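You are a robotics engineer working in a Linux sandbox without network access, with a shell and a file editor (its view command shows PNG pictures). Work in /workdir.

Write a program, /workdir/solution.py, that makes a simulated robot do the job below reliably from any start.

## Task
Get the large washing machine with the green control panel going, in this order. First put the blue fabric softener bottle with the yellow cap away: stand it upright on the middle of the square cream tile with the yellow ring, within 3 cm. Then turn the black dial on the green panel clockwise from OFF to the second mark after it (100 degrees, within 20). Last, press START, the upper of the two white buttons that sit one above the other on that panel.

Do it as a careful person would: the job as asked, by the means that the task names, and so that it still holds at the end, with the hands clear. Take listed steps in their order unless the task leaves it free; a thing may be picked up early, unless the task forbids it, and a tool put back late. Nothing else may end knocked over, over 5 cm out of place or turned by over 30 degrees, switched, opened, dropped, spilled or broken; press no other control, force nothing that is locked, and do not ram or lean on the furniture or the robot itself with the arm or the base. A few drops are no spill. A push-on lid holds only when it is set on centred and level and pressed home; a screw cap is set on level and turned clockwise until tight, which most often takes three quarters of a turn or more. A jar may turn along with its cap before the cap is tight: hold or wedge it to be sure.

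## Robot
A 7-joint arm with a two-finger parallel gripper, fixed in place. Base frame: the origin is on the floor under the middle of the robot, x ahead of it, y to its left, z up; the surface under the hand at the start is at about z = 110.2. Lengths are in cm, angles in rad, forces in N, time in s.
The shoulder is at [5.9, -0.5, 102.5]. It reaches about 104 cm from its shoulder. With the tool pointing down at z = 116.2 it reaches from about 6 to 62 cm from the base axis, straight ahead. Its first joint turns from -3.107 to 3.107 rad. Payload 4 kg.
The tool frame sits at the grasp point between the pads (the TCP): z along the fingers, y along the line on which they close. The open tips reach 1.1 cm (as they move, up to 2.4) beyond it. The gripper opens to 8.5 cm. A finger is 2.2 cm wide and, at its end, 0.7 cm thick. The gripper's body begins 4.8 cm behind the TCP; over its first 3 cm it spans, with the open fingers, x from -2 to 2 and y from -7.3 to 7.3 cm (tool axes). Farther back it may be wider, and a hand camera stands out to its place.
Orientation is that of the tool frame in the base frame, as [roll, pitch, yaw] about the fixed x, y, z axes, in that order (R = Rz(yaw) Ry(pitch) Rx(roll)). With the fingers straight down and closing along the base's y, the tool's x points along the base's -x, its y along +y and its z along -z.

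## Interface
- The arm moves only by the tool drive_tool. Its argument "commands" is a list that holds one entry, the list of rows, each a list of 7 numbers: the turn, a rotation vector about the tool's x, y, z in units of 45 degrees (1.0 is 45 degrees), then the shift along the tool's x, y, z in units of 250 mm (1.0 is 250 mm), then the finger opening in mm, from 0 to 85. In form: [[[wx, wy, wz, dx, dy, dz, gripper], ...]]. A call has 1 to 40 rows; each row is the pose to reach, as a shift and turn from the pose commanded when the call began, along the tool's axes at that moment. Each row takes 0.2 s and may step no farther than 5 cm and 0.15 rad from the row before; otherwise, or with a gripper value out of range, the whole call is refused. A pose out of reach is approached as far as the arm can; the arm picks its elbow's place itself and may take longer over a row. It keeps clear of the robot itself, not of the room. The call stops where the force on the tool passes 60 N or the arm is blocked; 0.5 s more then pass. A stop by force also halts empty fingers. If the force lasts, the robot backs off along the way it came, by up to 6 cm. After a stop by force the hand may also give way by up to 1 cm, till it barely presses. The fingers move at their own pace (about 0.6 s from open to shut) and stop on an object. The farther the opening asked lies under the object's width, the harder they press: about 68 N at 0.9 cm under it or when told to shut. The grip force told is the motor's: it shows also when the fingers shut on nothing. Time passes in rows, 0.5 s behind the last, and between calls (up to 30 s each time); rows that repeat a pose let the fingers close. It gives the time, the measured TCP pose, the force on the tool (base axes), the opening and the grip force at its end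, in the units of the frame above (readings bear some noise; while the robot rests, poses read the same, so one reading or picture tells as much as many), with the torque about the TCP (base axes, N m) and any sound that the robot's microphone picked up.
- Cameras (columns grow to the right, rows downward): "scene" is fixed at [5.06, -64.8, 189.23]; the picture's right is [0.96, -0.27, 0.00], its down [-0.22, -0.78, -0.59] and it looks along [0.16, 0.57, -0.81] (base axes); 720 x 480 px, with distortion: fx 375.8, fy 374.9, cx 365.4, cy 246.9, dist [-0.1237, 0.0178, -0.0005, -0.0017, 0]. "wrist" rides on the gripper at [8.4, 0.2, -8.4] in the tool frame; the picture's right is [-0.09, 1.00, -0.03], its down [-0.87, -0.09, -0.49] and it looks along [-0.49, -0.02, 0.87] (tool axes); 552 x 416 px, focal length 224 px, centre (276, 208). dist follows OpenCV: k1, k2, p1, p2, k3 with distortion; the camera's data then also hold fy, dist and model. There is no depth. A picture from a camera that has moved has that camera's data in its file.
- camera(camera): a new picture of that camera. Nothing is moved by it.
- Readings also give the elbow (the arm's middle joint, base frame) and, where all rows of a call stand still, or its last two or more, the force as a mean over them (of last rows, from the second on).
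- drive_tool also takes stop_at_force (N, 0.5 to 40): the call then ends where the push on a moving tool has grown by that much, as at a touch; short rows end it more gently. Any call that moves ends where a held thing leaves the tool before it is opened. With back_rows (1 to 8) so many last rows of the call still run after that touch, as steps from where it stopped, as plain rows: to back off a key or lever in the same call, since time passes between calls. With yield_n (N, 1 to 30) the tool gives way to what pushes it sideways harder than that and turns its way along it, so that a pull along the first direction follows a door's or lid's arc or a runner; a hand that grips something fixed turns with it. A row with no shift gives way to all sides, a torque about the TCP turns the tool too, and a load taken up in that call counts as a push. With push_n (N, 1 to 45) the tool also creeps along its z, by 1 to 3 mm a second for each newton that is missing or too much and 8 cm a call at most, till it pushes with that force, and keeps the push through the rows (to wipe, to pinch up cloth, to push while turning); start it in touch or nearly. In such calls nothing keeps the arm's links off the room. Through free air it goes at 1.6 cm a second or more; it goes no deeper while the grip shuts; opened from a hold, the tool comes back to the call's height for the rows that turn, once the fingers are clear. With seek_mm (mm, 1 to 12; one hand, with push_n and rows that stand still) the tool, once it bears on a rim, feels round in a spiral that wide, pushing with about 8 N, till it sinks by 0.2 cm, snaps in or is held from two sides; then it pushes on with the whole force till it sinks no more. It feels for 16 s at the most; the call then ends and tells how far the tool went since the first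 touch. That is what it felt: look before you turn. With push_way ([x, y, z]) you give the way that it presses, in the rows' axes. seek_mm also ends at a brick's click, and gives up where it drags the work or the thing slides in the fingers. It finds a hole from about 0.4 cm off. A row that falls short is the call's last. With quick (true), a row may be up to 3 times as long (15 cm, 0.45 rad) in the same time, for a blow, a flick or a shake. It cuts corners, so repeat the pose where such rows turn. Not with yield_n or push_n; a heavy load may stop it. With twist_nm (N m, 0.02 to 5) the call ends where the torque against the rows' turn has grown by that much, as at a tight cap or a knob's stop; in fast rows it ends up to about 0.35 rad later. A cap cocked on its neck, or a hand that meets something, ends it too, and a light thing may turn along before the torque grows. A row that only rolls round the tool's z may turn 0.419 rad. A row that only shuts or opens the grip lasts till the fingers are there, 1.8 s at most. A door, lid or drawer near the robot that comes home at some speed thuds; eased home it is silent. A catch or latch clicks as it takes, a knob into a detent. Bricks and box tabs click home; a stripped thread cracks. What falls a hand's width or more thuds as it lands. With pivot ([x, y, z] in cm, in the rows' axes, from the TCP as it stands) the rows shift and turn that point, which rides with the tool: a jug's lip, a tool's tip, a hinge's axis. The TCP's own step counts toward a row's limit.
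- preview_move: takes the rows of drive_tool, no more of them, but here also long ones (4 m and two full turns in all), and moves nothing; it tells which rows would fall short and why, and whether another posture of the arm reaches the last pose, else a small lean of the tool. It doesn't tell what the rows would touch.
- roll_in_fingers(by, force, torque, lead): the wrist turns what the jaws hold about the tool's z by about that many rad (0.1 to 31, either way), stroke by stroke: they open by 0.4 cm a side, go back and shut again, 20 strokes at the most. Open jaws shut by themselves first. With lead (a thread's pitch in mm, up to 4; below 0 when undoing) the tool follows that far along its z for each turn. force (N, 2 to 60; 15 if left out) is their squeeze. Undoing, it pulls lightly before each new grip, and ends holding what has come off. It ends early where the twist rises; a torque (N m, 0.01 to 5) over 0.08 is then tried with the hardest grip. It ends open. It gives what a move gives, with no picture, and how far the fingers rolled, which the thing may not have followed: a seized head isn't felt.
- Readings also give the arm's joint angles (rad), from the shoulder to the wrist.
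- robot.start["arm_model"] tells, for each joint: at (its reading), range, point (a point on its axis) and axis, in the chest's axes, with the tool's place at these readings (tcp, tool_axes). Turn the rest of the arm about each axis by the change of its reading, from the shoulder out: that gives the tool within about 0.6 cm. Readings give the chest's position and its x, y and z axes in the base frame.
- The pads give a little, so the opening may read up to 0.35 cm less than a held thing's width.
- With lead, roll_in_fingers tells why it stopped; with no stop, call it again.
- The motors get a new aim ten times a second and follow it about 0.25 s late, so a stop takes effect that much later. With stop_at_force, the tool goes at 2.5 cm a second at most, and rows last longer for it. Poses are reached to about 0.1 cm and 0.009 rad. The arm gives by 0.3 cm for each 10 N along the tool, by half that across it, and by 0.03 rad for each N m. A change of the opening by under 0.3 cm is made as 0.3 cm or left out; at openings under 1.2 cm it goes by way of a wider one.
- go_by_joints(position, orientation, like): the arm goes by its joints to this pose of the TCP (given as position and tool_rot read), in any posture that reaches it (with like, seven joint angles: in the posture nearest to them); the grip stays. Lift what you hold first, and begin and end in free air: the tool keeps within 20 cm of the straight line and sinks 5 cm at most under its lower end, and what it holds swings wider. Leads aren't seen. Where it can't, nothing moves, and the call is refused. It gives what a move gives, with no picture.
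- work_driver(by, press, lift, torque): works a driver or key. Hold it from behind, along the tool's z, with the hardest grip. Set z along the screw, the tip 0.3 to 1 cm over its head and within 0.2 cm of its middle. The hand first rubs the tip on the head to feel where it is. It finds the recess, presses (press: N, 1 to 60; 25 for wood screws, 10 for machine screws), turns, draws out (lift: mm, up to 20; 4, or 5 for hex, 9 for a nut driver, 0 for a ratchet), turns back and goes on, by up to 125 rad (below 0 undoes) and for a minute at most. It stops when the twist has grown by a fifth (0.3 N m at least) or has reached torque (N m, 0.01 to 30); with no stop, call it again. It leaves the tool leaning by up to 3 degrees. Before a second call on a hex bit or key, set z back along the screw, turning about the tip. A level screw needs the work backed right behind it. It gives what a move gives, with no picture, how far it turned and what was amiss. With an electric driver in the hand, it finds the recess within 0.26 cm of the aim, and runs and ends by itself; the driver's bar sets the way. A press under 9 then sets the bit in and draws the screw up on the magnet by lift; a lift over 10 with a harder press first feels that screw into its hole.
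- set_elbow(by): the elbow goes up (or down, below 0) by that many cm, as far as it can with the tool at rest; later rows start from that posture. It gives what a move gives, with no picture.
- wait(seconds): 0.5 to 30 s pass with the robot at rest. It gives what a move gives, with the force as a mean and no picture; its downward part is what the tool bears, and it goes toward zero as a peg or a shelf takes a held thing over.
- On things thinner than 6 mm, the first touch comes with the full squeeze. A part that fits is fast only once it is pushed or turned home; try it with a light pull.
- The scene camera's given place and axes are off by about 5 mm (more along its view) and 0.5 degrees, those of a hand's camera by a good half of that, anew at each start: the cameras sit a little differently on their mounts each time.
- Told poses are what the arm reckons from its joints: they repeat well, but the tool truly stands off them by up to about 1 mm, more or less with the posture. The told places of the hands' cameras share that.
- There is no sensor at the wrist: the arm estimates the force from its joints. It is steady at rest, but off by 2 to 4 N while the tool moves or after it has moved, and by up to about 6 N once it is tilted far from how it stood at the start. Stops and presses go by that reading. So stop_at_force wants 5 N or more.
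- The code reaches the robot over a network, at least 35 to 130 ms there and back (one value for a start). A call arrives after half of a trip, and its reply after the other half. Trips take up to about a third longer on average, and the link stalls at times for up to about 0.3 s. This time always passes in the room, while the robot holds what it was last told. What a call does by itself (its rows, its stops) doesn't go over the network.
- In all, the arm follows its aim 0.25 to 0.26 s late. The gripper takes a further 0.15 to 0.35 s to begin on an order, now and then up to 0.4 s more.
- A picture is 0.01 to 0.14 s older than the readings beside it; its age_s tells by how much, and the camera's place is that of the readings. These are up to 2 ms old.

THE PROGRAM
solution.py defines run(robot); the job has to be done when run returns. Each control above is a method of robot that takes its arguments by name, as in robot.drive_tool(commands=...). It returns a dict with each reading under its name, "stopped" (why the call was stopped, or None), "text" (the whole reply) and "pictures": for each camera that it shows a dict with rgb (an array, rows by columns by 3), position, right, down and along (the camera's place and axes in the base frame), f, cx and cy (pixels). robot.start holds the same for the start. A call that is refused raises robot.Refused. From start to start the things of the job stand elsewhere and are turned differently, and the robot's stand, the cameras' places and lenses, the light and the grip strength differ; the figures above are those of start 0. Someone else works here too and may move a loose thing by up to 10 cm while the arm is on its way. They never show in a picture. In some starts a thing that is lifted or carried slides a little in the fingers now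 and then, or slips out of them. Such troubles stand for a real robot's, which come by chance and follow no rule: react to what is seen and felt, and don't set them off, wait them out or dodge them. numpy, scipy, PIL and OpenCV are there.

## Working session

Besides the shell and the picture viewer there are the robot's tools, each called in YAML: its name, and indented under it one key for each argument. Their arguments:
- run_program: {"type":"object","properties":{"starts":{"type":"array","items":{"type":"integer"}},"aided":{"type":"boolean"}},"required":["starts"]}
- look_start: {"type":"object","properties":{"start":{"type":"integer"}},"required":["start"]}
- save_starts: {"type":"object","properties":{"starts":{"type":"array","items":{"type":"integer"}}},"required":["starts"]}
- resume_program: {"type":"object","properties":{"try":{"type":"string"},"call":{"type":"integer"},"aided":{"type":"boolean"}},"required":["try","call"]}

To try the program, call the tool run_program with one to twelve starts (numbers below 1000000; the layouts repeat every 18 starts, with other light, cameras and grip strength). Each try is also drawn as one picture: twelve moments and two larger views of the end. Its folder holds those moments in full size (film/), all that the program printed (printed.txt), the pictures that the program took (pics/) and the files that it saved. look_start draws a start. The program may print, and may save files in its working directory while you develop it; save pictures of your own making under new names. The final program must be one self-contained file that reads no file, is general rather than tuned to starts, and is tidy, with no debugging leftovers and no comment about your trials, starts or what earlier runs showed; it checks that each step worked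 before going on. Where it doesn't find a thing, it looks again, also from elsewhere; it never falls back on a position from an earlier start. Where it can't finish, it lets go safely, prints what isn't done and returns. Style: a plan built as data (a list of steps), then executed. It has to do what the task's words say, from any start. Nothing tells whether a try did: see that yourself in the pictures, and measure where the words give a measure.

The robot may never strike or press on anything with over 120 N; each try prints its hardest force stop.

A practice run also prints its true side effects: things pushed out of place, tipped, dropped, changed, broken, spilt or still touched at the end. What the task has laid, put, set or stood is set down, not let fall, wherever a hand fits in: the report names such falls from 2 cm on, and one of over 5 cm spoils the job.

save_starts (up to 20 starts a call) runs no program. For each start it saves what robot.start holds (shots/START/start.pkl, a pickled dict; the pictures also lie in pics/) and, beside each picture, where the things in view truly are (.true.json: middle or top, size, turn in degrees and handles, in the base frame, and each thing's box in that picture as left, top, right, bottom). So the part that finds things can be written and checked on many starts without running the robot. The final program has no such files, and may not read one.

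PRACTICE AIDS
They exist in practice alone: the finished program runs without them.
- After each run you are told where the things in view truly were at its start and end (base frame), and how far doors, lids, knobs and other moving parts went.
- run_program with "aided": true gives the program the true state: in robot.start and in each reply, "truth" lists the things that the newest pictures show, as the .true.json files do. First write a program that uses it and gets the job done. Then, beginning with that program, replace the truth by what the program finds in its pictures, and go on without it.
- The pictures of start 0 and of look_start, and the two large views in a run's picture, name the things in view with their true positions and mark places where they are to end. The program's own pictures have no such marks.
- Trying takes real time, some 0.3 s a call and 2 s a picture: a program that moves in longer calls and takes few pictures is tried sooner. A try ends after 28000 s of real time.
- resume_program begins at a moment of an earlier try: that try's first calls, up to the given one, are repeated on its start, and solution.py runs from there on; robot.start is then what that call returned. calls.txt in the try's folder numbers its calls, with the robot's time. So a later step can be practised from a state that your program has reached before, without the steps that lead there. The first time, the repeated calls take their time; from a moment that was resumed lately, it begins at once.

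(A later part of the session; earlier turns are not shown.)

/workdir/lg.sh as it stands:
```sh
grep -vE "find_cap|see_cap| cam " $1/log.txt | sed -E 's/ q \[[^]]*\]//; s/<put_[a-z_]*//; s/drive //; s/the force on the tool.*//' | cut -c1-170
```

run_program:
  starts: [200,201,202,203,204,205,206,207,208,209,210,211]
  aided: false

```text
start 200: the program ran to its end; ended at 102 s after 84 calls; force stops 0; side effects: none; picture: runs/026_start200/film.png
truly, at the start (base frame, cm): fabric softener middle [65.6, 38.3, 123.1], turned -58.0 degrees; glazed wall tile middle [72.8, 26.2, 110.4], turned -139.0 degrees; large washer cycle dial middle [54.9, 76.7, 118.9], turned to 0.0 degrees (shut 0.0, open 250.0); large washer start button middle [78.1, 53.3, 119.6], slid to -0.0 (shut 0.0, open 0.3); large washer lid middle [49.4, 36.3, 109.5], turned to -0.0 degrees (shut 0.0, open 100.0); lid middle [65.6, 38.3, 134.8], turned -58.0 degrees
truly, at the end (base frame, cm): fabric softener middle [73.1, 26.6, 124.0], turned -69.0 degrees; glazed wall tile middle [72.8, 26.2, 110.4], turned -139.0 degrees; large washer cycle dial middle [54.9, 76.7, 118.9], turned to 99.2 degrees (shut 0.0, open 250.0); large washer start button middle [78.1, 53.3, 119.6], slid to -0.0 (shut 0.0, open 0.3); large washer extra rinse button middle [76.6, 51.9, 113.9], slid to -0.0 (shut 0.0, open 0.3); lid middle [73.1, 26.6, 135.7], turned -69.0 degrees; large washer temperature button middle [63.2, 66.7, 114.4], slid to -0.0 (shut 0.0, open 0.3); large washer lid middle [49.4, 36.3, 109.5], turned to -0.0 degrees (shut 0.0, open 100.0); enamel dish middle [44.9, 59.9, 111.7], turned -134.0 degrees; hanging rag middle [79.1, 55.1, 155.8], its own corners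 [[82.4, 57.7, 141.2], [74.4, 53.7, 140.5], [74.5, 51.9, 141.6], [82.5, 57.0, 140.6]], 8% lying open
truly, parts that move: large washer cycle dial turns from 0 (shut) to 250 (open) degrees: 0 at the start, 0 to 99.2 on the way, 99.2 at the end; large washer start button slides from 0 (shut) to 3 (open) mm: -0 at the start, -0 to 3 on the way, -0 at the end; large washer lid turns from 0 (shut) to 100 (open) degrees: -0 at the start, -0 to -0 on the way, -0 at the end; large washer extra rinse button slides from 0 (shut) to 3 (open) mm: -0 at the start, -0 to -0 on the way, -0 at the end; large washer temperature button slides from 0 (shut) to 3 (open) mm: -0 at the start, -0 to -0 on the way, -0 at the end; black cabinet right door turns from 0 (shut) to 80 (open) degrees: 0 at the start, 0 to 0 on the way, 0 at the end
Done: the bottle is on the tile, the dial is set and the machine is running.

start 201: the program ran to its end; ended at 147 s after 120 calls; force stops 0; side effects: none; picture: runs/026_start201/film.png
truly, at the start (base frame, cm): fabric softener middle [59.1, -57.8, 122.9], turned -152.0 degrees; glazed wall tile middle [20.2, -60.3, 110.2], turned 143.0 degrees; large washer cycle dial middle [80.0, -51.9, 118.8], turned to 0.0 degrees (shut 0.0, open 250.0); black cabinet right door middle [81.0, -8.6, 110.4], turned to 0.0 degrees (shut 0.0, open 80.0)
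truly, at the end (base frame, cm): fabric softener middle [20.3, -61.0, 123.8], turned -180.0 degrees; glazed wall tile middle [20.2, -60.3, 110.2], turned 143.0 degrees; large washer cycle dial middle [80.0, -51.9, 118.8], turned to 101.1 degrees (shut 0.0, open 250.0); large washer start button middle [57.1, -75.6, 119.4], slid to -0.0 (shut 0.0, open 0.3); large washer extra rinse button middle [55.7, -74.2, 113.7], slid to -0.0 (shut 0.0, open 0.3); large washer lid middle [39.5, -47.3, 109.3], turned to -0.0 degrees (shut 0.0, open 100.0); large washer temperature button middle [70.2, -60.4, 114.2], slid to -0.0 (shut 0.0, open 0.3); lid middle [20.3, -61.0, 135.5], turned -177.0 degrees; enamel dish middle [54.0, -37.1, 111.6], turned 166.0 degrees; hanging rag middle [58.9, -76.6, 155.6], its own corners [[61.6, -79.8, 141.0], [57.4, -71.8, 140.4], [55.7, -72.0, 141.4], [60.9, -79.9, 140.4]], 8% lying open
truly, parts that move: large washer cycle dial turns from 0 (shut) to 250 (open) degrees: 0 at the start, 0 to 101.5 on the way, 101.1 at the end; black cabinet right door turns from 0 (shut) to 80 (open) degrees: 0 at the start, 0 to 0 on the way, 0 at the end; clothespin jaw turns from 0 (shut) to 14 (open) degrees: -0 at the start, -0 to -0 on the way, -0 at the end; large washer start button slides from 0 (shut) to 3 (open) mm: -0 at the start, -0 to 3 on the way, -0 at the end; large washer lid turns from 0 (shut) to 100 (open) degrees: -0 at the start, -0 to -0 on the way, -0 at the end; large washer extra rinse button slides from 0 (shut) to 3 (open) mm: -0 at the start, -0 to -0 on the way, -0 at the end; large washer temperature button slides from 0 (shut) to 3 (open) mm: -0 at the start, -0 to -0 on the way, -0 at the end
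Done: the bottle is on the tile, the dial is set and the machine is running.

start 202: the program ran to its end; ended at 119 s after 93 calls; force stops 0; side effects: none; picture: runs/026_start202/film.png
truly, at the start (base frame, cm): fabric softener middle [57.5, 53.6, 124.2], turned -35.0 degrees; glazed wall tile middle [56.9, 14.3, 111.5], turned -121.0 degrees; large washer cycle dial middle [53.9, 78.0, 120.0], turned to 0.0 degrees (shut 0.0, open 250.0); large washer start button middle [76.8, 54.1, 120.7], slid to -0.0 (shut 0.0, open 0.3)
truly, at the end (base frame, cm): fabric softener middle [57.0, 14.6, 125.1], turned -63.0 degrees; glazed wall tile middle [56.9, 14.3, 111.5], turned -121.0 degrees; large washer cycle dial middle [53.9, 78.0, 120.0], turned to 99.3 degrees (shut 0.0, open 250.0); large washer start button middle [76.8, 54.1, 120.7], slid to -0.0 (shut 0.0, open 0.3); large washer extra rinse button middle [75.2, 52.8, 115.0], slid to -0.0 (shut 0.0, open 0.3); large washer lid middle [47.8, 37.7, 110.6], turned to -0.0 degrees (shut 0.0, open 100.0); large washer temperature button middle [62.0, 67.8, 115.5], slid to -0.0 (shut 0.0, open 0.3); lid middle [57.0, 14.6, 136.8], turned -63.0 degrees; enamel dish middle [34.2, 49.8, 112.8], turned -121.0 degrees; hanging rag middle [77.8, 55.9, 156.9], its own corners [[81.1, 58.5, 142.3], [73.0, 54.6, 141.7], [73.1, 52.9, 142.7], [81.1, 57.8, 141.7]], 8% lying open
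truly, parts that move: large washer cycle dial turns from 0 (shut) to 250 (open) degrees: 0 at the start, 0 to 99.4 on the way, 99.3 at the end; large washer start button slides from 0 (shut) to 3 (open) mm: -0 at the start, -0 to 3 on the way, -0 at the end; large washer lid turns from 0 (shut) to 100 (open) degrees: -0 at the start, -0 to -0 on the way, -0 at the end; large washer temperature button slides from 0 (shut) to 3 (open) mm: -0 at the start, -0 to -0 on the way, -0 at the end; large washer extra rinse button slides from 0 (shut) to 3 (open) mm: -0 at the start, -0 to -0 on the way, -0 at the end; black cabinet right door turns from 0 (shut) to 80 (open) degrees: 9.1 at the start, 9.1 to 9.1 on the way, 9.1 at the end
Done: the bottle is on the tile, the dial is set and the machine is running.

start 203: the program ran to its end; ended at 348 s after 286 calls; force stops 0; side effects: none; picture: runs/026_start203/film.png
truly, at the start (base frame, cm): fabric softener middle [65.8, 0.3, 124.3], turned -111.0 degrees; glazed wall tile middle [71.3, -27.7, 111.6], turned -175.0 degrees; large washer cycle dial middle [93.2, 20.2, 120.2], turned to 0.0 degrees (shut 0.0, open 250.0); large washer start button middle [93.4, -12.8, 120.8], slid to -0.0 (shut 0.0, open 0.3); large washer lid middle [61.0, -4.9, 110.7], turned to -0.0 degrees (shut 0.0, open 100.0); lid middle [65.8, 0.3, 136.0], turned -111.0 degrees; enamel dish middle [78.0, 13.1, 113.0], turned 143.0 degrees
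truly, at the end (base frame, cm): fabric softener middle [75.1, -29.2, 125.2], turned -136.0 degrees; glazed wall tile middle [71.7, -26.4, 111.6], turned -173.0 degrees; large washer cycle dial middle [93.2, 20.2, 120.2], turned to 0.0 degrees (shut 0.0, open 250.0); large washer start button middle [93.4, -12.8, 120.8], slid to -0.0 (shut 0.0, open 0.3); lid middle [75.2, -29.2, 136.9], turned -128.0 degrees; hanging rag middle [95.3, -12.2, 157.0], its own corners [[99.5, -12.6, 142.4], [91.0, -9.9, 141.8], [89.8, -11.2, 142.8], [99.1, -13.2, 141.8]], 8% lying open; large washer lid middle [61.0, -4.9, 110.7], turned to -0.0 degrees (shut 0.0, open 100.0); large washer extra rinse button middle [91.3, -12.8, 115.1], slid to -0.0 (shut 0.0, open 0.3)
truly, parts that move: large washer cycle dial turns from 0 (shut) to 250 (open) degrees: 0 at the start, 0 to 0 on the way, 0 at the end; large washer start button slides from 0 (shut) to 3 (open) mm: -0 at the start, -0 to -0 on the way, -0 at the end; large washer lid turns from 0 (shut) to 100 (open) degrees: -0 at the start, -0 to -0 on the way, -0 at the end; large washer temperature button slides from 0 (shut) to 3 (open) mm: -0 at the start, -0 to -0 on the way, -0 at the end; large washer extra rinse button slides from 0 (shut) to 3 (open) mm: -0 at the start, -0 to -0 on the way, -0 at the end
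stand the bottle on the tile: the bottle is not on the middle of the tile
stand the bottle on the tile: the bottle is not on the middle of the tile
Not done: stand the bottle on the tile; find the dial and START; turn the dial to the second mark; press START

start 204: the program ran to its end; ended at 107 s after 87 calls; force stops 0; side effects: none; picture: runs/026_start204/film.png
truly, at the start (base frame, cm): fabric softener middle [55.5, -10.6, 122.6], turned -103.0 degrees; glazed wall tile middle [65.1, -30.8, 109.9], turned 167.0 degrees; large washer cycle dial middle [95.3, 9.4, 118.5], turned to 0.0 degrees (shut 0.0, open 250.0); large washer start button middle [93.5, -23.6, 119.1], slid to -0.0 (shut 0.0, open 0.3); large washer lid middle [61.6, -13.7, 109.0], turned to -0.0 degrees (shut 0.0, open 100.0); lid middle [55.5, -10.6, 134.3], turned -103.0 degrees; enamel dish middle [65.0, 8.3, 111.3], turned 177.0 degrees
truly, at the end (base frame, cm): fabric softener middle [65.2, -30.3, 123.5], turned -118.0 degrees; glazed wall tile middle [65.1, -30.8, 109.9], turned 167.0 degrees; large washer start button middle [93.5, -23.6, 119.1], slid to -0.0 (shut 0.0, open 0.3); large washer extra rinse button middle [91.4, -23.4, 113.5], slid to -0.0 (shut 0.0, open 0.3); large washer temperature button middle [93.4, -3.5, 114.0], slid to -0.0 (shut 0.0, open 0.3); lid middle [65.2, -30.3, 135.2], turned -118.0 degrees; large washer lid middle [61.6, -13.7, 109.0], turned to -0.0 degrees (shut 0.0, open 100.0); enamel dish middle [65.0, 8.3, 111.3], turned 177.0 degrees; hanging rag middle [95.4, -23.1, 155.4], its own corners [[99.6, -23.8, 140.7], [91.2, -20.5, 140.1], [90.0, -21.8, 141.1], [99.1, -24.3, 140.1]], 8% lying open
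truly, parts that move: large washer cycle dial turns from 0 (shut) to 250 (open) degrees: 0 at the start, 0 to 100.1 on the way, 99.8 at the end; large washer start button slides from 0 (shut) to 3 (open) mm: -0 at the start, -0 to 3 on the way, -0 at the end; large washer lid turns from 0 (shut) to 100 (open) degrees: -0 at the start, -0 to -0 on the way, -0 at the end; large washer temperature button slides from 0 (shut) to 3 (open) mm: -0 at the start, -0 to -0 on the way, -0 at the end; large washer extra rinse button slides from 0 (shut) to 3 (open) mm: -0 at the start, -0 to -0 on the way, -0 at the end; clothespin jaw turns from 0 (shut) to 14 (open) degrees: -0 at the start, -0 to -0 on the way, -0 at the end; clothespin jaw turns from 0 (shut) to 14 (open) degrees: -0 at the start, -0 to -0 on the way, -0 at the end; clothespin jaw turns from 0 (shut) to 14 (open) degrees: -0 at the start, -0 to -0 on the way, -0 at the end
Done: the bottle is on the tile, the dial is set and the machine is running.

start 205: the program ran to its end; ended at 109 s after 90 calls; force stops 0; side effects: none; picture: runs/026_start205/film.png
truly, at the start (base frame, cm): fabric softener middle [33.9, -44.3, 122.9], turned -157.0 degrees; glazed wall tile middle [12.4, -59.4, 110.2], turned 149.0 degrees; large washer cycle dial middle [76.4, -58.5, 118.8], turned to 0.0 degrees (shut 0.0, open 250.0); large washer start button middle [52.1, -80.8, 119.4], slid to -0.0 (shut 0.0, open 0.3); enamel dish middle [49.1, -30.5, 111.6], turned 105.0 degrees
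truly, at the end (base frame, cm): fabric softener middle [12.2, -59.8, 123.8], turned 175.0 degrees; glazed wall tile middle [12.4, -59.4, 110.2], turned 149.0 degrees; large washer cycle dial middle [76.4, -58.5, 118.8], turned to 98.6 degrees (shut 0.0, open 250.0); large washer start button middle [52.1, -80.8, 119.4], slid to -0.0 (shut 0.0, open 0.3); large washer extra rinse button middle [50.8, -79.2, 113.8], slid to -0.0 (shut 0.0, open 0.3); large washer lid middle [36.3, -51.4, 109.3], turned to -0.0 degrees (shut 0.0, open 100.0); large washer temperature button middle [66.1, -66.4, 114.2], slid to -0.0 (shut 0.0, open 0.3); lid middle [12.2, -59.8, 135.5], turned 175.0 degrees; hanging rag middle [53.8, -81.8, 155.6], its own corners [[56.4, -85.2, 141.0], [52.7, -77.0, 140.4], [50.9, -77.1, 141.4], [55.6, -85.3, 140.4]], 8% lying open; enamel dish middle [49.1, -30.5, 111.6], turned 105.0 degrees; clothespin jaw middle [49.9, -75.2, 169.1], turned to -0.0 degrees (shut 0.0, open 14.0); plastic clothespin middle [50.7, -74.8, 169.0], turned -115.0 degrees
truly, parts that move: large washer cycle dial turns from 0 (shut) to 250 (open) degrees: 0 at the start, 0 to 98.6 on the way, 98.6 at the end; large washer start button slides from 0 (shut) to 3 (open) mm: -0 at the start, -0 to 3 on the way, -0 at the end; large washer lid turns from 0 (shut) to 100 (open) degrees: -0 at the start, -0 to -0 on the way, -0 at the end; large washer temperature button slides from 0 (shut) to 3 (open) mm: -0 at the start, -0 to -0 on the way, -0 at the end; large washer extra rinse button slides from 0 (shut) to 3 (open) mm: -0 at the start, -0 to -0 on the way, -0 at the end; clothespin jaw turns from 0 (shut) to 14 (open) degrees: -0 at the start, -0 to -0 on the way, -0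 at the end; clothespin jaw turns from 0 (shut) to 14 (open) degrees: -0 at the start, -0 to -0 on the way, -0 at the end; black cabinet right door turns from 0 (shut) to 80 (open) degrees: 0 at the start, 0 to 0 on the way, 0 at the end
Done: the bottle is on the tile, the dial is set and the machine is running.

start 206: the program ran to its end; ended at 128 s after 104 calls; force stops 0; side effects: none; picture: runs/026_start206/film.png
truly, at the start (base frame, cm): fabric softener middle [69.6, -8.6, 123.3], turned -89.0 degrees; glazed wall tile middle [50.1, -30.9, 110.6], turned -163.0 degrees; large washer cycle dial middle [95.5, 17.3, 119.2], turned to 0.0 degrees (shut 0.0, open 250.0); large washer start button middle [96.2, -15.7, 119.8], slid to -0.0 (shut 0.0, open 0.3); enamel dish middle [53.5, 14.2, 112.0], turned -146.0 degrees; large washer lid middle [63.7, -8.1, 109.7], turned to -0.0 degrees (shut 0.0, open 100.0); lid middle [69.6, -8.6, 135.0], turned -89.0 degrees
truly, at the end (base frame, cm): fabric softener middle [50.7, -30.7, 124.2], turned -113.0 degrees; glazed wall tile middle [49.8, -30.5, 110.6], turned -163.0 degrees; large washer cycle dial middle [95.5, 17.3, 119.2], turned to 99.5 degrees (shut 0.0, open 250.0); large washer start button middle [96.2, -15.7, 119.8], slid to -0.0 (shut 0.0, open 0.3); large washer extra rinse button middle [94.1, -15.6, 114.2], slid to -0.0 (shut 0.0, open 0.3); large washer lid middle [63.7, -8.1, 109.7], turned to -0.0 degrees (shut 0.0, open 100.0); large washer temperature button middle [94.6, 4.4, 114.7], slid to -0.0 (shut 0.0, open 0.3); hanging rag middle [98.1, -15.0, 156.1], its own corners [[102.3, -15.4, 141.4], [93.7, -12.7, 140.8], [92.6, -14.1, 141.8], [101.9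, -16.0, 140.8]], 8% lying open; lid middle [50.7, -30.7, 135.9], turned -113.0 degrees; enamel dish middle [53.5, 14.2, 112.0], turned -146.0 degrees
truly, parts that move: large washer cycle dial turns from 0 (shut) to 250 (open) degrees: 0 at the start, 0 to 99.5 on the way, 99.5 at the end; large washer start button slides from 0 (shut) to 3 (open) mm: -0 at the start, -0 to 3 on the way, -0 at the end; large washer lid turns from 0 (shut) to 100 (open) degrees: -0 at the start, -0 to -0 on the way, -0 at the end; large washer extra rinse button slides from 0 (shut) to 3 (open) mm: -0 at the start, -0 to -0 on the way, -0 at the end; large washer temperature button slides from 0 (shut) to 3 (open) mm: -0 at the start, -0 to -0 on the way, -0 at the end; black cabinet right door turns from 0 (shut) to 80 (open) degrees: 0 at the start, 0 to 0 on the way, 0 at the end
Done: the bottle is on the tile, the dial is set and the machine is running.

start 207: the program ran to its end; ended at 124 s after 94 calls; force stops 0; side effects: none; picture: runs/026_start207/film.png
truly, at the start (base frame, cm): fabric softener middle [42.9, -62.1, 124.3], turned -158.0 degrees; glazed wall tile middle [7.3, -53.8, 111.6], turned 148.0 degrees; large washer cycle dial middle [75.7, -55.1, 120.2], turned to 0.0 degrees (shut 0.0, open 250.0); large washer start button middle [52.0, -78.1, 120.8], slid to -0.0 (shut 0.0, open 0.3); enamel dish middle [42.3, -25.3, 113.0], turned 138.0 degrees; black cabinet right door middle [77.9, -11.8, 111.8], turned to 0.0 degrees (shut 0.0, open 80.0)
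truly, at the end (base frame, cm): fabric softener middle [7.3, -54.2, 125.2], turned 171.0 degrees; glazed wall tile middle [7.4, -53.8, 111.6], turned 148.0 degrees; large washer cycle dial middle [75.7, -55.1, 120.2], turned to 99.2 degrees (shut 0.0, open 250.0); large washer start button middle [52.0, -78.1, 120.8], slid to -0.0 (shut 0.0, open 0.3); large washer extra rinse button middle [50.6, -76.6, 115.2], slid to -0.0 (shut 0.0, open 0.3); large washer lid middle [35.3, -49.2, 110.7], turned to -0.0 degrees (shut 0.0, open 100.0); large washer temperature button middle [65.6, -63.3, 115.6], slid to -0.0 (shut 0.0, open 0.3); hanging rag middle [53.8, -79.1, 157.0], its own corners [[56.4, -82.4, 142.4], [52.5, -74.3, 141.8], [50.7, -74.4, 142.8], [55.7, -82.5, 141.8]], 8% lying open; lid middle [7.3, -54.2, 136.9], turned 171.0 degrees; enamel dish middle [42.3, -25.3, 113.0], turned 138.0 degrees
truly, parts that move: large washer cycle dial turns from 0 (shut) to 250 (open) degrees: 0 at the start, 0 to 99.2 on the way, 99.2 at the end; large washer start button slides from 0 (shut) to 3 (open) mm: -0 at the start, -0 to 3 on the way, -0 at the end; black cabinet right door turns from 0 (shut) to 80 (open) degrees: 0 at the start, 0 to 0 on the way, 0 at the end; large washer lid turns from 0 (shut) to 100 (open) degrees: -0 at the start, -0 to -0 on the way, -0 at the end; large washer extra rinse button slides from 0 (shut) to 3 (open) mm: -0 at the start, -0 to -0 on the way, -0 at the end; large washer temperature button slides from 0 (shut) to 3 (open) mm: -0 at the start, -0 to -0 on the way, -0 at the end
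Done: the bottle is on the tile, the dial is set and the machine is running.

start 208: the program ran to its end; ended at 122 s after 91 calls; force stops 0; side effects: none; picture: runs/026_start208/film.png
truly, at the start (base frame, cm): fabric softener middle [82.6, 4.4, 124.0], turned -86.0 degrees; glazed wall tile middle [62.2, -27.2, 111.3], turned 178.0 degrees; large washer cycle dial middle [93.8, 24.7, 119.9], turned to 0.0 degrees (shut 0.0, open 250.0); large washer start button middle [97.0, -8.2, 120.5], slid to -0.0 (shut 0.0, open 0.3); large washer lid middle [64.0, -3.2, 110.4], turned to -0.0 degrees (shut 0.0, open 100.0); enamel dish middle [62.4, 18.1, 112.7], turned -130.0 degrees
truly, at the end (base frame, cm): fabric softener middle [62.8, -27.1, 124.9], turned -115.0 degrees; glazed wall tile middle [62.2, -27.2, 111.3], turned 178.0 degrees; large washer cycle dial middle [93.8, 24.7, 119.9], turned to 99.1 degrees (shut 0.0, open 250.0); large washer start button middle [97.0, -8.2, 120.5], slid to -0.0 (shut 0.0, open 0.3); large washer extra rinse button middle [94.9, -8.3, 114.9], slid to -0.0 (shut 0.0, open 0.3); large washer lid middle [64.0, -3.2, 110.4], turned to -0.0 degrees (shut 0.0, open 100.0); large washer temperature button middle [93.9, 11.7, 115.4], slid to -0.0 (shut 0.0, open 0.3); lid middle [62.8, -27.1, 136.6], turned -115.0 degrees; enamel dish middle [62.4, 18.1, 112.7], turned -130.0 degrees; hanging rag middle [98.9, -7.4, 156.7], its own corners [[103.1, -7.4, 142.1], [94.3, -5.4, 141.5], [93.3, -6.9, 142.5], [102.7, -8.0, 141.5]], 8% lying open
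truly, parts that move: large washer cycle dial turns from 0 (shut) to 250 (open) degrees: 0 at the start, 0 to 99.1 on the way, 99.1 at the end; large washer start button slides from 0 (shut) to 3 (open) mm: -0 at the start, -0 to 3 on the way, -0 at the end; large washer lid turns from 0 (shut) to 100 (open) degrees: -0 at the start, -0 to -0 on the way, -0 at the end; clothespin jaw turns from 0 (shut) to 14 (open) degrees: -0 at the start, -0 to -0 on the way, -0 at the end; clothespin jaw turns from 0 (shut) to 14 (open) degrees: -0 at the start, -0 to -0 on the way, -0 at the end; large washer extra rinse button slides from 0 (shut) to 3 (open) mm: -0 at the start, -0 to -0 on the way, -0 at the end; large washer temperature button slides from 0 (shut) to 3 (open) mm: -0 at the start, -0 to -0 on the way, -0 at the end; black cabinet right door turns from 0 (shut) to 80 (open) degrees: 5.8 at the start, 5.8 to 5.8 on the way, 5.8 at the end
Done: the bottle is on the tile, the dial is set and the machine is running.

start 209: the program ran to its end; ended at 108 s after 85 calls; force stops 0; side effects: none; picture: runs/026_start209/film.png
truly, at the start (base frame, cm): fabric softener middle [64.9, 1.0, 123.1], turned -103.0 degrees; glazed wall tile middle [69.4, -21.3, 110.4], turned -170.0 degrees; large washer cycle dial middle [94.6, 23.1, 118.9], turned to 0.0 degrees (shut 0.0, open 250.0); large washer start button middle [96.5, -9.8, 119.6], slid to -0.0 (shut 0.0, open 0.3); large washer lid middle [63.8, -3.6, 109.5], turned to -0.0 degrees (shut 0.0, open 100.0); lid middle [64.9, 1.0, 134.8], turned -103.0 degrees; enamel dish middle [66.8, 21.4, 111.7], turned 168.0 degrees
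truly, at the end (base frame, cm): fabric softener middle [68.8, -21.1, 124.0], turned -123.0 degrees; glazed wall tile middle [69.3, -21.3, 110.4], turned -170.0 degrees; large washer cycle dial middle [94.6, 23.1, 118.9], turned to 99.0 degrees (shut 0.0, open 250.0); large washer start button middle [96.5, -9.8, 119.6], slid to -0.0 (shut 0.0, open 0.3); large washer extra rinse button middle [94.5, -9.9, 113.9], slid to -0.0 (shut 0.0, open 0.3); large washer temperature button middle [94.2, 10.1, 114.4], slid to -0.0 (shut 0.0, open 0.3); lid middle [68.8, -21.1, 135.7], turned -123.0 degrees; large washer lid middle [63.8, -3.6, 109.5], turned to -0.0 degrees (shut 0.0, open 100.0); enamel dish middle [66.8, 21.4, 111.7], turned 168.0 degrees; hanging rag middle [98.4, -9.1, 155.8], its own corners [[102.6, -9.3, 141.2], [94.0, -7.0, 140.6], [92.9, -8.4, 141.6], [102.2, -9.9, 140.6]], 8% lying open
truly, parts that move: large washer cycle dial turns from 0 (shut) to 250 (open) degrees: 0 at the start, 0 to 99 on the way, 99 at the end; large washer start button slides from 0 (shut) to 3 (open) mm: -0 at the start, -0 to 3 on the way, -0 at the end; large washer lid turns from 0 (shut) to 100 (open) degrees: -0 at the start, -0 to -0 on the way, -0 at the end; large washer temperature button slides from 0 (shut) to 3 (open) mm: -0 at the start, -0 to -0 on the way, -0 at the end; large washer extra rinse button slides from 0 (shut) to 3 (open) mm: -0 at the start, -0 to -0 on the way, -0 at the end; clothespin jaw turns from 0 (shut) to 14 (open) degrees: -0 at the start, -0 to -0 on the way, -0 at the end; clothespin jaw turns from 0 (shut) to 14 (open) degrees: -0 at the start, -0 to -0 on the way, -0 at the end; black cabinet right door turns from 0 (shut) to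 80 (open) degrees: 0 at the start, 0 to 0 on the way, 0 at the end
Done: the bottle is on the tile, the dial is set and the machine is running.

start 210: the program ran to its end; ended at 115 s after 91 calls; force stops 0; side effects: none; picture: runs/026_start210/film.png
truly, at the start (base frame, cm): fabric softener middle [59.2, 52.6, 122.7], turned -30.0 degrees; glazed wall tile middle [71.8, 27.8, 110.0], turned -144.0 degrees; large washer cycle dial middle [54.9, 78.0, 118.6], turned to 0.0 degrees (shut 0.0, open 250.0)
truly, at the end (base frame, cm): fabric softener middle [72.1, 28.1, 123.6], turned -53.0 degrees; glazed wall tile middle [71.8, 27.8, 110.0], turned -144.0 degrees; large washer cycle dial middle [54.9, 78.0, 118.6], turned to 101.7 degrees (shut 0.0, open 250.0); large washer start button middle [77.8, 54.2, 119.2], slid to -0.0 (shut 0.0, open 0.3); large washer extra rinse button middle [76.2, 52.8, 113.6], slid to -0.0 (shut 0.0, open 0.3); lid middle [72.1, 28.1, 135.3], turned -53.0 degrees; large washer lid middle [48.8, 37.6, 109.1], turned to -0.0 degrees (shut 0.0, open 100.0); large washer temperature button middle [63.0, 67.8, 114.0], slid to -0.0 (shut 0.0, open 0.3); enamel dish middle [39.5, 58.4, 111.4], turned -113.0 degrees; hanging rag middle [78.8, 56.0, 155.4], its own corners [[82.1, 58.6, 140.8], [74.0, 54.7, 140.2], [74.1, 52.9, 141.2], [82.1, 57.9, 140.2]], 8% lying open; clothespin jaw middle [72.3, 51.9, 168.9], turned to -0.0 degrees (shut 0.0, open 14.0)
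truly, parts that move: large washer cycle dial turns from 0 (shut) to 250 (open) degrees: 0 at the start, 0 to 101.8 on the way, 101.7 at the end; large washer lid turns from 0 (shut) to 100 (open) degrees: -0 at the start, -0 to -0 on the way, -0 at the end; clothespin jaw turns from 0 (shut) to 14 (open) degrees: -0 at the start, -0 to -0 on the way, -0 at the end; large washer start button slides from 0 (shut) to 3 (open) mm: -0 at the start, -0 to 3 on the way, -0 at the end; large washer temperature button slides from 0 (shut) to 3 (open) mm: -0 at the start, -0 to -0 on the way, -0 at the end; large washer extra rinse button slides from 0 (shut) to 3 (open) mm: -0 at the start, -0 to -0 on the way, -0 at the end; black cabinet right door turns from 0 (shut) to 80 (open) degrees: 0 at the start, 0 to 0 on the way, 0 at the end
Done: the bottle is on the tile, the dial is set and the machine is running.

start 211: the program ran to its end; ended at 120 s after 101 calls; force stops 0; side effects: none; picture: runs/026_start211/film.png
truly, at the start (base frame, cm): fabric softener middle [47.6, 33.4, 124.1], turned -23.0 degrees; glazed wall tile middle [52.9, 15.7, 111.4], turned -132.0 degrees; large washer cycle dial middle [46.0, 81.9, 120.0], turned to 0.0 degrees (shut 0.0, open 250.0); large washer start button middle [71.8, 61.3, 120.6], slid to -0.0 (shut 0.0, open 0.3)
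truly, at the end (base frame, cm): fabric softener middle [53.0, 16.0, 125.0], turned -40.0 degrees; glazed wall tile middle [52.9, 15.7, 111.4], turned -132.0 degrees; large washer cycle dial middle [46.0, 81.9, 120.0], turned to 99.6 degrees (shut 0.0, open 250.0); large washer start button middle [71.8, 61.3, 120.6], slid to -0.0 (shut 0.0, open 0.3); large washer extra rinse button middle [70.5, 59.8, 115.0], slid to -0.0 (shut 0.0, open 0.3); large washer lid middle [45.3, 41.1, 110.5], turned to -0.0 degrees (shut 0.0, open 100.0); large washer temperature button middle [55.4, 72.9, 115.5], slid to -0.0 (shut 0.0, open 0.3); hanging rag middle [72.6, 63.2, 156.9], its own corners [[75.5, 66.2, 142.2], [68.0, 61.3, 141.6], [68.3, 59.6, 142.6], [75.7, 65.5, 141.6]], 8% lying open; lid middle [53.0, 16.0, 136.8], turned -35.0 degrees
truly, parts that move: large washer cycle dial turns from 0 (shut) to 250 (open) degrees: 0 at the start, 0 to 99.6 on the way, 99.6 at the end; large washer start button slides from 0 (shut) to 3 (open) mm: -0 at the start, -0 to 3 on the way, -0 at the end; large washer lid turns from 0 (shut) to 100 (open) degrees: -0 at the start, -0 to -0 on the way, -0 at the end; large washer extra rinse button slides from 0 (shut) to 3 (open) mm: -0 at the start, -0 to -0 on the way, -0 at the end; large washer temperature button slides from 0 (shut) to 3 (open) mm: -0 at the start, -0 to -0 on the way, -0 at the end; black cabinet right door turns from 0 (shut) to 80 (open) degrees: 14.5 at the start, 14.5 to 14.5 on the way, 14.5 at the end
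Done: the bottle is on the tile, the dial is set and the machine is running.
```

```bash
cd /workdir && sed -E 's/ q \[[^]]*\]//; s/<put_[a-z_]*//; s/drive //; s/the force on the tool.*//' runs/026_start203/log.txt | grep -v "find_cap\| cam " | cut -c1-170 | head -150
```

```text
1 shift<raise_hand t 1.2 [37.34, -1.34, 120.9] F [0.4, 0.8, -0.3] w 8.53 0.1   
2 head_for<raise_hand t 4.0 [42.09, 0.07, 132.52] F [-1.7, 0.1, 0.6] w 8.53 0.0   
3 head_for<raise_hand t 8.1 [43.99, -0.01, 145.46] F [-1.9, 0.8, 0.5] w 8.53 0.0   
4 head_for<move<raise_elbow<raise_hand t 8.9 [43.98, -0.01, 145.45] F [-1.5, 0.8, 0.9] w 8.53 0.1   
     raise_hand -> None
6 head_for<move<look_out<locate_bottle t 10.7 [54.38, -1.9, 151.33] F [-0.8, 2.4, 0.7] w 8.53 0.0   
     locate_bottle -> None cap [ 66.06   0.42 135.93] tile None deck 110.200 [0. 0. 0.]
     find_ring -> ([ 74.75 -31.02 111.1 ], 0.934)
10 head_for<move<look_out<locate_tile t 13.4 [48.57, -19.25, 147.95] F [-2.5, 3.1, 1.2] w 8.53 0.0   
     find_ring -> ([ 72.   -27.77 111.1 ], 0.986)
     find_ring -> ([ 74.39 -30.58 111.61], 0.933)
     locate_tile -> None cap [ 66.06   0.42 135.93] tile [ 71.89 -27.83 111.61] deck 110.868 [0. 0. 0.]
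     carrying_pitch -> 0.489
13 head_for<move<grasp_bottle t 16.0 [57.03, 0.43, 141.95] F [-2.1, 2.3, 0.5] w 8.53 0.1   
     see_cap -> [ 65.86   0.45 136.04]
15 head_for<move<grasp_bottle t 18.5 [65.46, 0.34, 134.66] F [-0.8, 1.8, 0.0] w 8.53 0.0   
     see_cap -> [ 66.06   0.45 135.82]
17 grip<grasp_bottle t 20.9 [65.45, 0.35, 134.7] F [-1.7, 0.4, 0.1] w 4.93 41.5   
     see_cap -> [ 66.17   0.54 135.72]
     cap_in_hand -> 1.019
19 shift<carry_bottle t 23.5 [65.49, 0.48, 137.31] F [0.0, 1.9, -10.4] w 4.93 41.5   
     see_cap -> [ 66.25   0.69 138.35]
     cap_in_hand -> 1.036
     find_ring -> ([ 74.39 -30.58 111.61], 0.932)
     find_ring -> ([ 71.39 -28.08 111.61], 0.980)
22 head_for<carry_bottle t 27.5 [67.06, -6.77, 137.24] F [-1.6, 1.6, -10.4] w 4.93 41.1   
     see_cap -> [ 67.76  -6.65 138.32]
     cap_in_hand -> 1.080
     find_ring -> ([ 74.39 -30.58 111.61], 0.933)
     find_ring -> ([ 71.39 -28.08 111.61], 0.622)
25 head_for<carry_bottle t 31.5 [68.44, -13.82, 137.31] F [-0.9, 1.0, -10.0] w 4.93 41.4   
     see_cap -> [ 69.16 -13.81 138.33]
     cap_in_hand -> 1.023
     find_ring -> ([ 74.14 -30.58 111.61], 0.653)
     find_ring -> ([ 82.39 -23.58 111.61], 0.000)
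28 head_for<carry_bottle t 34.9 [70.34, -19.38, 137.24] F [-2.0, 2.3, -10.9] w 4.93 41.6   
     see_cap -> [ 71.1  -19.46 138.31]
     cap_in_hand -> 1.072
     find_ring -> ([ 74.14 -30.58 111.61], 0.336)
     find_ring -> ([ 68.64 -24.33 111.61], 0.000)
31 head_for<carry_bottle t 38.5 [72.23, -24.98, 137.33] F [-1.0, 2.4, -10.4] w 4.93 41.4   
     see_cap -> [ 72.95 -25.1  138.36]
     cap_in_hand -> 1.025
     find_ring -> ([ 73.89 -30.33 111.61], 0.304)
     find_ring -> ([ 71.14 -24.83 111.61], 0.000)
34 head_for<carry_bottle t 42.6 [74.07, -30.68, 137.43] F [-1.8, 2.1, -9.7] w 4.93 41.3   
     see_cap -> [ 74.8  -30.89 138.34]
     cap_in_hand -> 0.913
     find_ring -> ([ 74.14 -30.58 111.61], 0.917)
     find_ring -> ([ 76.64 -36.33 111.61], 0.000)
37 shift<set_down t 46.5 [73.91, -30.65, 135.61] F [-1.7, 1.2, -5.4] w 4.93 41.2  stopped in row 14: 
     see_cap -> [ 74.62 -30.77 136.67]
     cap_in_hand -> 1.064
39 grip<let_go t 49.1 [74.1, -30.62, 135.29] F [-2.5, 1.5, 0.6] w 5.8 0.0   
40 grip<let_go t 50.4 [74.03, -30.63, 135.36] F [-2.1, 2.0, 1.0] w 8.53 0.1   
41 shift<let_go t 52.8 [65.97, -26.97, 142.62] F [-0.9, 1.5, 0.5] w 8.53 0.0   
     see_cap -> [ 74.48 -30.71 136.86]
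     find_ring -> ([ 74.14 -30.33 111.61], 0.583)
     find_ring -> ([ 71.39 -27.33 111.61], 0.539)
     carrying_pitch -> 0.489
44 head_for<move<grasp_bottle t 54.0 [66.23, -27.05, 142.79] F [-1.2, 1.0, 0.8] w 8.53 0.1   
     see_cap -> [ 74.44 -30.7  136.99]
46 head_for<move<grasp_bottle t 56.4 [74.08, -30.6, 135.89] F [-1.6, 0.9, 0.9] w 8.53 0.1   
     see_cap -> [ 74.54 -30.77 136.75]
48 grip<grasp_bottle t 58.5 [74.0, -30.62, 135.89] F [-2.4, -0.9, 3.1] w 4.93 43.1   
     see_cap -> [ 74.6  -30.7  136.66]
     cap_in_hand -> 0.766
50 shift<carry_bottle t 61.1 [74.04, -30.6, 138.43] F [-0.7, 0.8, -10.4] w 4.93 44.0   
     see_cap -> [ 74.64 -30.67 139.26]
     cap_in_hand -> 0.833
     find_ring -> ([ 74.39 -30.33 111.61], 0.934)
     find_ring -> ([ 89.39 -43.33 111.61], 0.000)
53 shift<set_down t 65.8 [73.97, -30.46, 135.9] F [-1.2, 2.0, -3.8] w 4.93 43.9  stopped in row 18: 
     see_cap -> [ 74.57 -30.54 136.68]
     cap_in_hand -> 0.781
55 grip<let_go t 68.4 [74.08, -30.53, 135.71] F [-1.0, 2.0, -0.3] w 5.76 0.1   
56 grip<let_go t 69.8 [74.08, -30.53, 135.7] F [-0.9, 2.0, -0.3] w 8.53 0.1   
57 shift<let_go t 72.1 [65.95, -26.84, 142.99] F [-2.6, 1.8, 1.2] w 8.53 0.0   
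     see_cap -> [ 74.48 -30.57 136.86]
     find_ring -> ([ 74.14 -30.33 111.61], 0.581)
     find_ring -> ([ 71.39 -27.33 111.61], 0.541)
     carrying_pitch -> 0.489
60 head_for<move<grasp_bottle t 73.4 [66.23, -26.92, 142.8] F [-2.3, 2.8, 0.7] w 8.53 0.1   
     see_cap -> [ 74.48 -30.54 136.91]
62 head_for<move<grasp_bottle t 75.8 [74.14, -30.42, 135.67] F [-1.2, 1.6, 0.8] w 8.53 0.0   
     see_cap -> [ 74.62 -30.58 136.7 ]
64 grip<grasp_bottle t 78.2 [74.1, -30.44, 135.67] F [-2.2, 0.4, 0.4] w 4.93 41.3   
     see_cap -> [ 74.73 -30.52 136.66]
     cap_in_hand -> 0.988
66 shift<carry_bottle t 80.8 [74.12, -30.38, 138.33] F [-1.4, 0.9, -10.5] w 4.93 41.5   
     see_cap -> [ 74.75 -30.51 139.33]
     cap_in_hand -> 1.003
     find_ring -> ([ 74.39 -30.33 111.61], 0.946)
     find_ring -> ([ 92.14 -34.08 111.61], 0.000)
69 shift<set_down t 85.5 [73.96, -30.37, 135.66] F [-1.8, 1.5, -4.3] w 4.93 41.2  stopped in row 18: 
     see_cap -> [ 74.54 -30.48 136.69]
     cap_in_hand -> 1.027
71 grip<let_go t 88.1 [74.07, -30.42, 135.49] F [-1.6, 2.3, 0.9] w 5.76 0.0   
72 grip<let_go t 89.3 [74.08, -30.42, 135.48] F [-1.6, 2.3, 0.9] w 8.53 0.1   
73 shift<let_go t 91.6 [65.99, -26.69, 142.71] F [-0.6, 1.0, 0.2] w 8.53 0.0   
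     see_cap -> [ 74.44 -30.42 136.86]
     find_ring -> ([ 74.14 -30.33 111.61], 0.565)
     find_ring -> ([ 71.39 -27.33 111.61], 0.524)
     carrying_pitch -> 0.489
76 head_for<move<grasp_bottle t 92.8 [66.16, -26.83, 142.86] F [-1.4, 0.9, -0.1] w 8.53 0.0   
     see_cap -> [ 74.41 -30.39 136.9 ]
78 head_for<move<grasp_bottle t 95.2 [74.01, -30.31, 135.7] F [-2.4, 2.2, 1.1] w 8.53 0.0   
     see_cap -> [ 74.56 -30.45 136.68]
80 grip<grasp_bottle t 97.4 [73.97, -30.32, 135.66] F [-2.3, 0.2, 0.4] w 4.93 42.9   
     see_cap -> [ 74.58 -30.43 136.67]
     cap_in_hand -> 1.011
82 shift<carry_bottle t 100.0 [74.02, -30.17, 138.25] F [-1.1, 1.6, -10.0] w 4.93 42.1   
     see_cap -> [ 74.65 -30.28 139.29]
     cap_in_hand -> 1.036
     find_ring -> ([ 74.39 -30.33 111.61], 0.956)
     find_ring -> ([ 93.14 -28.08 111.61], 0.000)
85 shift<set_down t 104.9 [73.91, -30.21, 135.66] F [-2.3, 1.8, -4.4] w 4.93 42.6  stopped in row 19: 
     see_cap -> [ 74.52 -30.31 136.72]
     cap_in_hand -> 1.056
87 grip<let_go t 107.3 [74.0, -30.28, 135.38] F [-0.9, 2.1, 0.2] w 5.76 0.2   
88 grip<let_go t 108.6 [74.0, -30.27, 135.39] F [-0.8, 2.5, -0.9] w 8.53 0.1   
89 shift<let_go t 110.8 [65.81, -26.6, 142.76] F [-2.1, 2.3, 0.1] w 8.53 0.1   
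     see_cap -> [ 74.46 -30.35 136.84]
     find_ring -> ([ 74.14 -30.08 111.61], 0.570)
     find_ring -> ([ 71.39 -27.33 111.61], 0.513)
     carrying_pitch -> 0.489
92 head_for<move<grasp_bottle t 112.0 [66.25, -26.7, 142.79] F [-0.7, 2.9, 0.3] w 8.53 0.0   
     see_cap -> [ 74.45 -30.26 136.91]
94 head_for<move<grasp_bottle t 114.6 [74.07, -30.08, 135.63] F [-1.8, 1.6, 0.8] w 8.53 0.0   
     see_cap -> [ 74.58 -30.39 136.72]
96 grip<grasp_bottle t 117.0 [74.0, -30.13, 135.66] F [-2.3, 0.7, 1.2] w 4.93 43.2   
     see_cap -> [ 74.65 -30.26 136.69]
     cap_in_hand -> 1.030
98 shift<carry_bottle t 119.6 [74.08, -30.11, 138.27] F [-1.3, 1.9, -10.9] w 4.93 43.4   
     see_cap -> [ 74.83 -30.17 139.28]
     cap_in_hand -> 1.013
     find_ring -> ([ 74.39 -30.33 111.61], 0.947)
     find_ring -> ([ 88.64 -38.08 111.61], 0.000)
101 shift<set_down t 124.3 [73.95, -30.09, 135.66] F [-1.6, 1.9, -5.7] w 4.93 43.5  stopped in row 19: 
     see_cap -> [ 74.59 -30.22 136.67]
     cap_in_hand -> 1.006
103 grip<let_go t 127.4 [74.05, -30.11, 135.4] F [-1.9, 2.4, 0.1] w 5.76 0.0   
104 grip<let_go t 128.8 [74.04, -30.12, 135.41] F [-1.9, 2.4, 0.2] w 8.53 0.0   
105 shift<let_go t 131.1 [65.88, -26.43, 142.67] F [-1.4, 1.6, -1.1] w 8.53 0.1   
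     see_cap -> [ 74.45 -30.21 136.85]
     find_ring -> ([ 74.14 -30.08 111.61], 0.572)
     find_ring -> ([ 71.39 -27.33 111.61], 0.499)
     carrying_pitch -> 0.489
108 head_for<move<grasp_bottle t 132.2 [66.24, -26.68, 142.85] F [-1.4, 2.4, 0.3] w 8.53 0.1   
     see_cap -> [ 74.41 -30.18 136.91]
```

View /workdir/runs/026_start203/film.png

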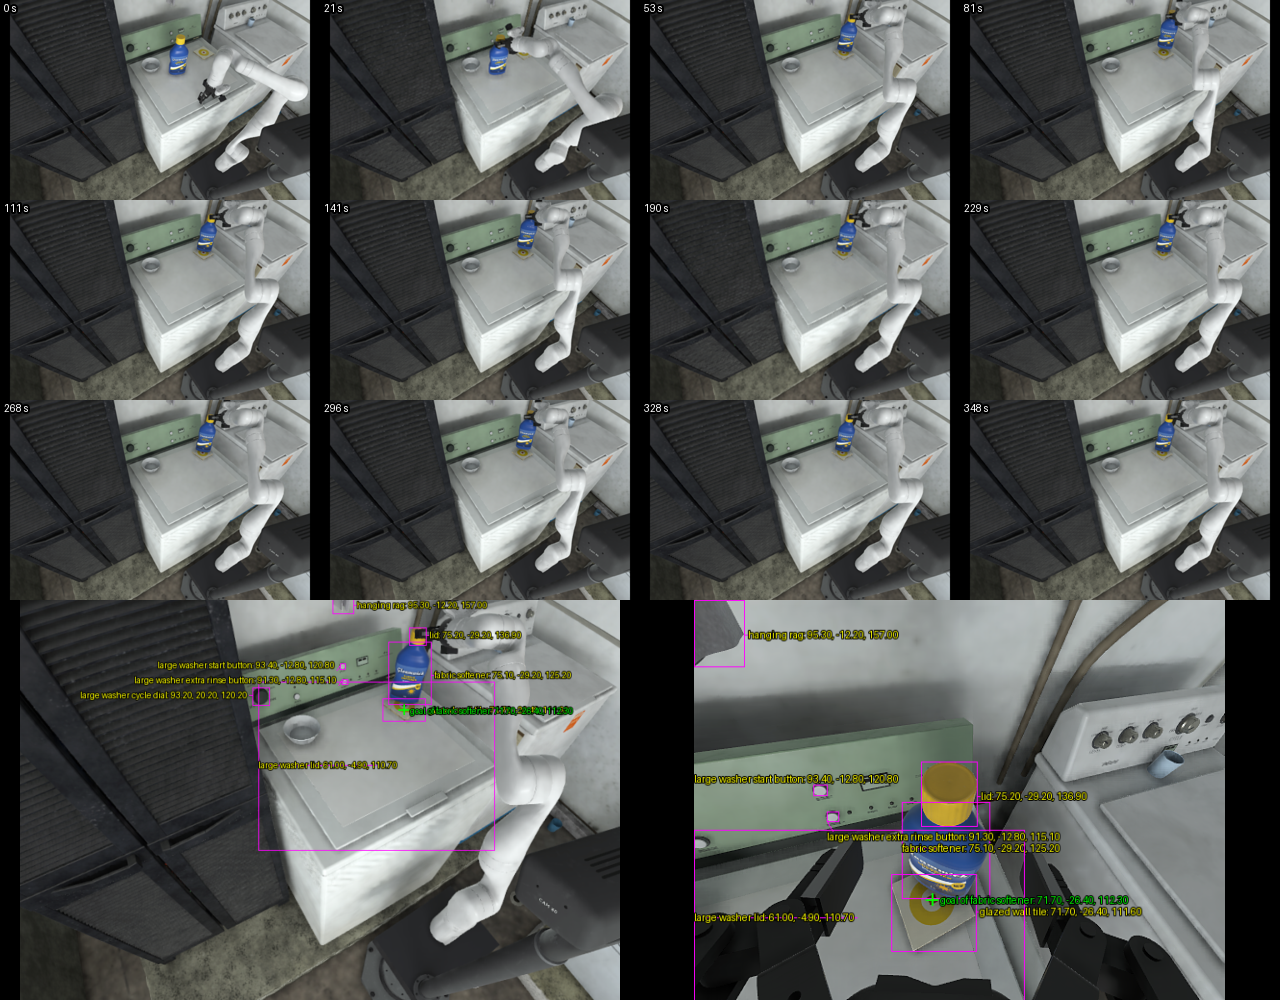

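```bash
cd /workdir && grep -h "locate_tile ->" runs/0{07,08,26}_*/log.txt | sed -E 's/.*tile \[/[/' | head -50; ls runs/026_start203/pics | head; cat runs/026_start203/pics/*scene.json | head -c 900; echo; cat t_scene.py
```

```text
[ 72.58  26.44 111.26] deck 110.383 [-0.25 -1.5   0.  ]
[ 65.66 -30.63 110.37] deck 109.424 [-2.   -0.25  0.  ]
[ 12.62 -59.45 111.  ] deck 110.314 [0.   0.75 0.  ]
[  7.43 -54.37 111.18] deck 110.444 [0.25 0.   0.  ]
[ 46.95 -33.71 111.14] deck 110.389 [1.   0.25 0.  ]
[ 71.09 -18.24 111.4 ] deck 110.796 [-0.75  1.    0.  ]
[ 21.   -60.62 110.72] deck 109.832 [0.5 1.  0. ]
[ 57.42  14.44 111.13] deck 110.326 [ 0.25 -1.25  0.  ]
[ 72.05 -27.76 111.3 ] deck 110.325 [-1.   -0.25  0.  ]
[ 50.24 -30.95 111.05] deck 110.390 [0.5 0.5 0. ]
[ 62.58 -26.88 111.29] deck 110.348 [ 0.5  -0.75  0.  ]
[ 69.79 -20.81 110.96] deck 110.039 [ 0.5  -0.75  0.  ]
[ 72.02  28.14 110.82] deck 109.875 [1.25 0.   0.  ]
[ 53.06  15.83 111.49] deck 110.699 [ 0.75 -1.25  0.  ]
[ 71.7  -26.68 111.1 ] deck 110.299 [-0.25  0.5   0.  ]
[ 57.62 -32.97 110.85] deck 110.034 [-0.25  0.25  0.  ]
[ 72.83  26.74 110.77] deck 109.872 [-0.25 -0.75  0.  ]
[ 20.32 -60.37 110.72] deck 109.901 [0.   0.75 0.  ]
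[ 57.05  14.54 111.39] deck 110.530 [ 0.25 -0.5   0.  ]
[ 71.89 -27.83 111.61] deck 110.868 [0. 0. 0.]
[ 65.28 -30.   110.81] deck 109.551 [-0.25  0.5   0.  ]
[ 12.43 -59.23 110.76] deck 109.901 [-0.75  0.    0.  ]
[ 50.39 -30.61 111.08] deck 110.298 [-0.5   0.75  0.  ]
[  7.4  -54.03 111.48] deck 110.846 [-0.25  1.    0.  ]
[ 62.24 -26.83 111.52] deck 110.660 [1.5 1.  0. ]
[ 68.89 -21.19 110.9 ] deck 109.905 [-1.5  -0.25  0.  ]
[ 72.    28.12 110.91] deck 109.978 [ 0.   -0.25  0.  ]
[ 52.88  15.95 111.36] deck 110.586 [ 0.5 -1.5  0. ]
000_scene.json
000_scene.png
000_wrist.json
000_wrist.png
006_scene.json
006_scene.png
008_wrist.json
008_wrist.png
009_scene.json
009_scene.png
{"position": [5.18, 49.9, 190.15], "right": [-0.5054, -0.8629, 0.0], "down": [-0.6934, 0.4061, -0.5953], "along": [0.5136, -0.3008, -0.8035], "f": 394.9, "cx": 355.7, "cy": 232.1, "fy": 394.8, "dist": [-0.1183, 0.022, 0.0004, -0.0007, 0], "model": "radial", "age_s": 0.076}{"position": [5.18, 49.9, 190.15], "right": [-0.5054, -0.8629, 0.0], "down": [-0.6934, 0.4061, -0.5953], "along": [0.5136, -0.3008, -0.8035], "f": 394.9, "cx": 355.7, "cy": 232.1, "fy": 394.8, "dist": [-0.1183, 0.022, 0.0004, -0.0007, 0], "model": "radial", "age_s": 0.073}{"position": [5.18, 49.9, 190.15], "right": [-0.5054, -0.8629, 0.0], "down": [-0.6934, 0.4061, -0.5953], "along": [0.5136, -0.3008, -0.8035], "f": 394.9, "cx": 355.7, "cy": 232.1, "fy": 394.8, "dist": [-0.1183, 0.022, 0.0004, -0.0007, 0], "model": "radial", "age_s": 0.067}{"position": [5.18, 49.9, 190.15], "right": [-0.5054, -0.8629, 0.0], "down": [-0.
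from see import *
import geo, os, time
for s in sorted(map(int,os.listdir('shots'))):
    T=geo.truth(s); v=View('scene',geo.shot(s)['pictures']['scene']); t0=time.time()
    b=T['fabric softener']; cap=np.array([*b['centre'][:2],b['foot_top_z'][0]+24.9]); t=T['glazed wall tile']; tile=np.array([*t['centre'][:2],t['foot_top_z'][1]])
    c=find_cap(v,np.array([6,0,DECK_GUESS+CAP_HEIGHT]),95)
    r,sc=find_ring(v,np.array([6,0,DECK_GUESS+.9]),95)
    print(s,None if c is None else (c.centre-cap).round(1),(r-tile).round(1),round(float(sc),2),round(time.time()-t0,1),end=' | ' if s%2==0 else '\n')
```

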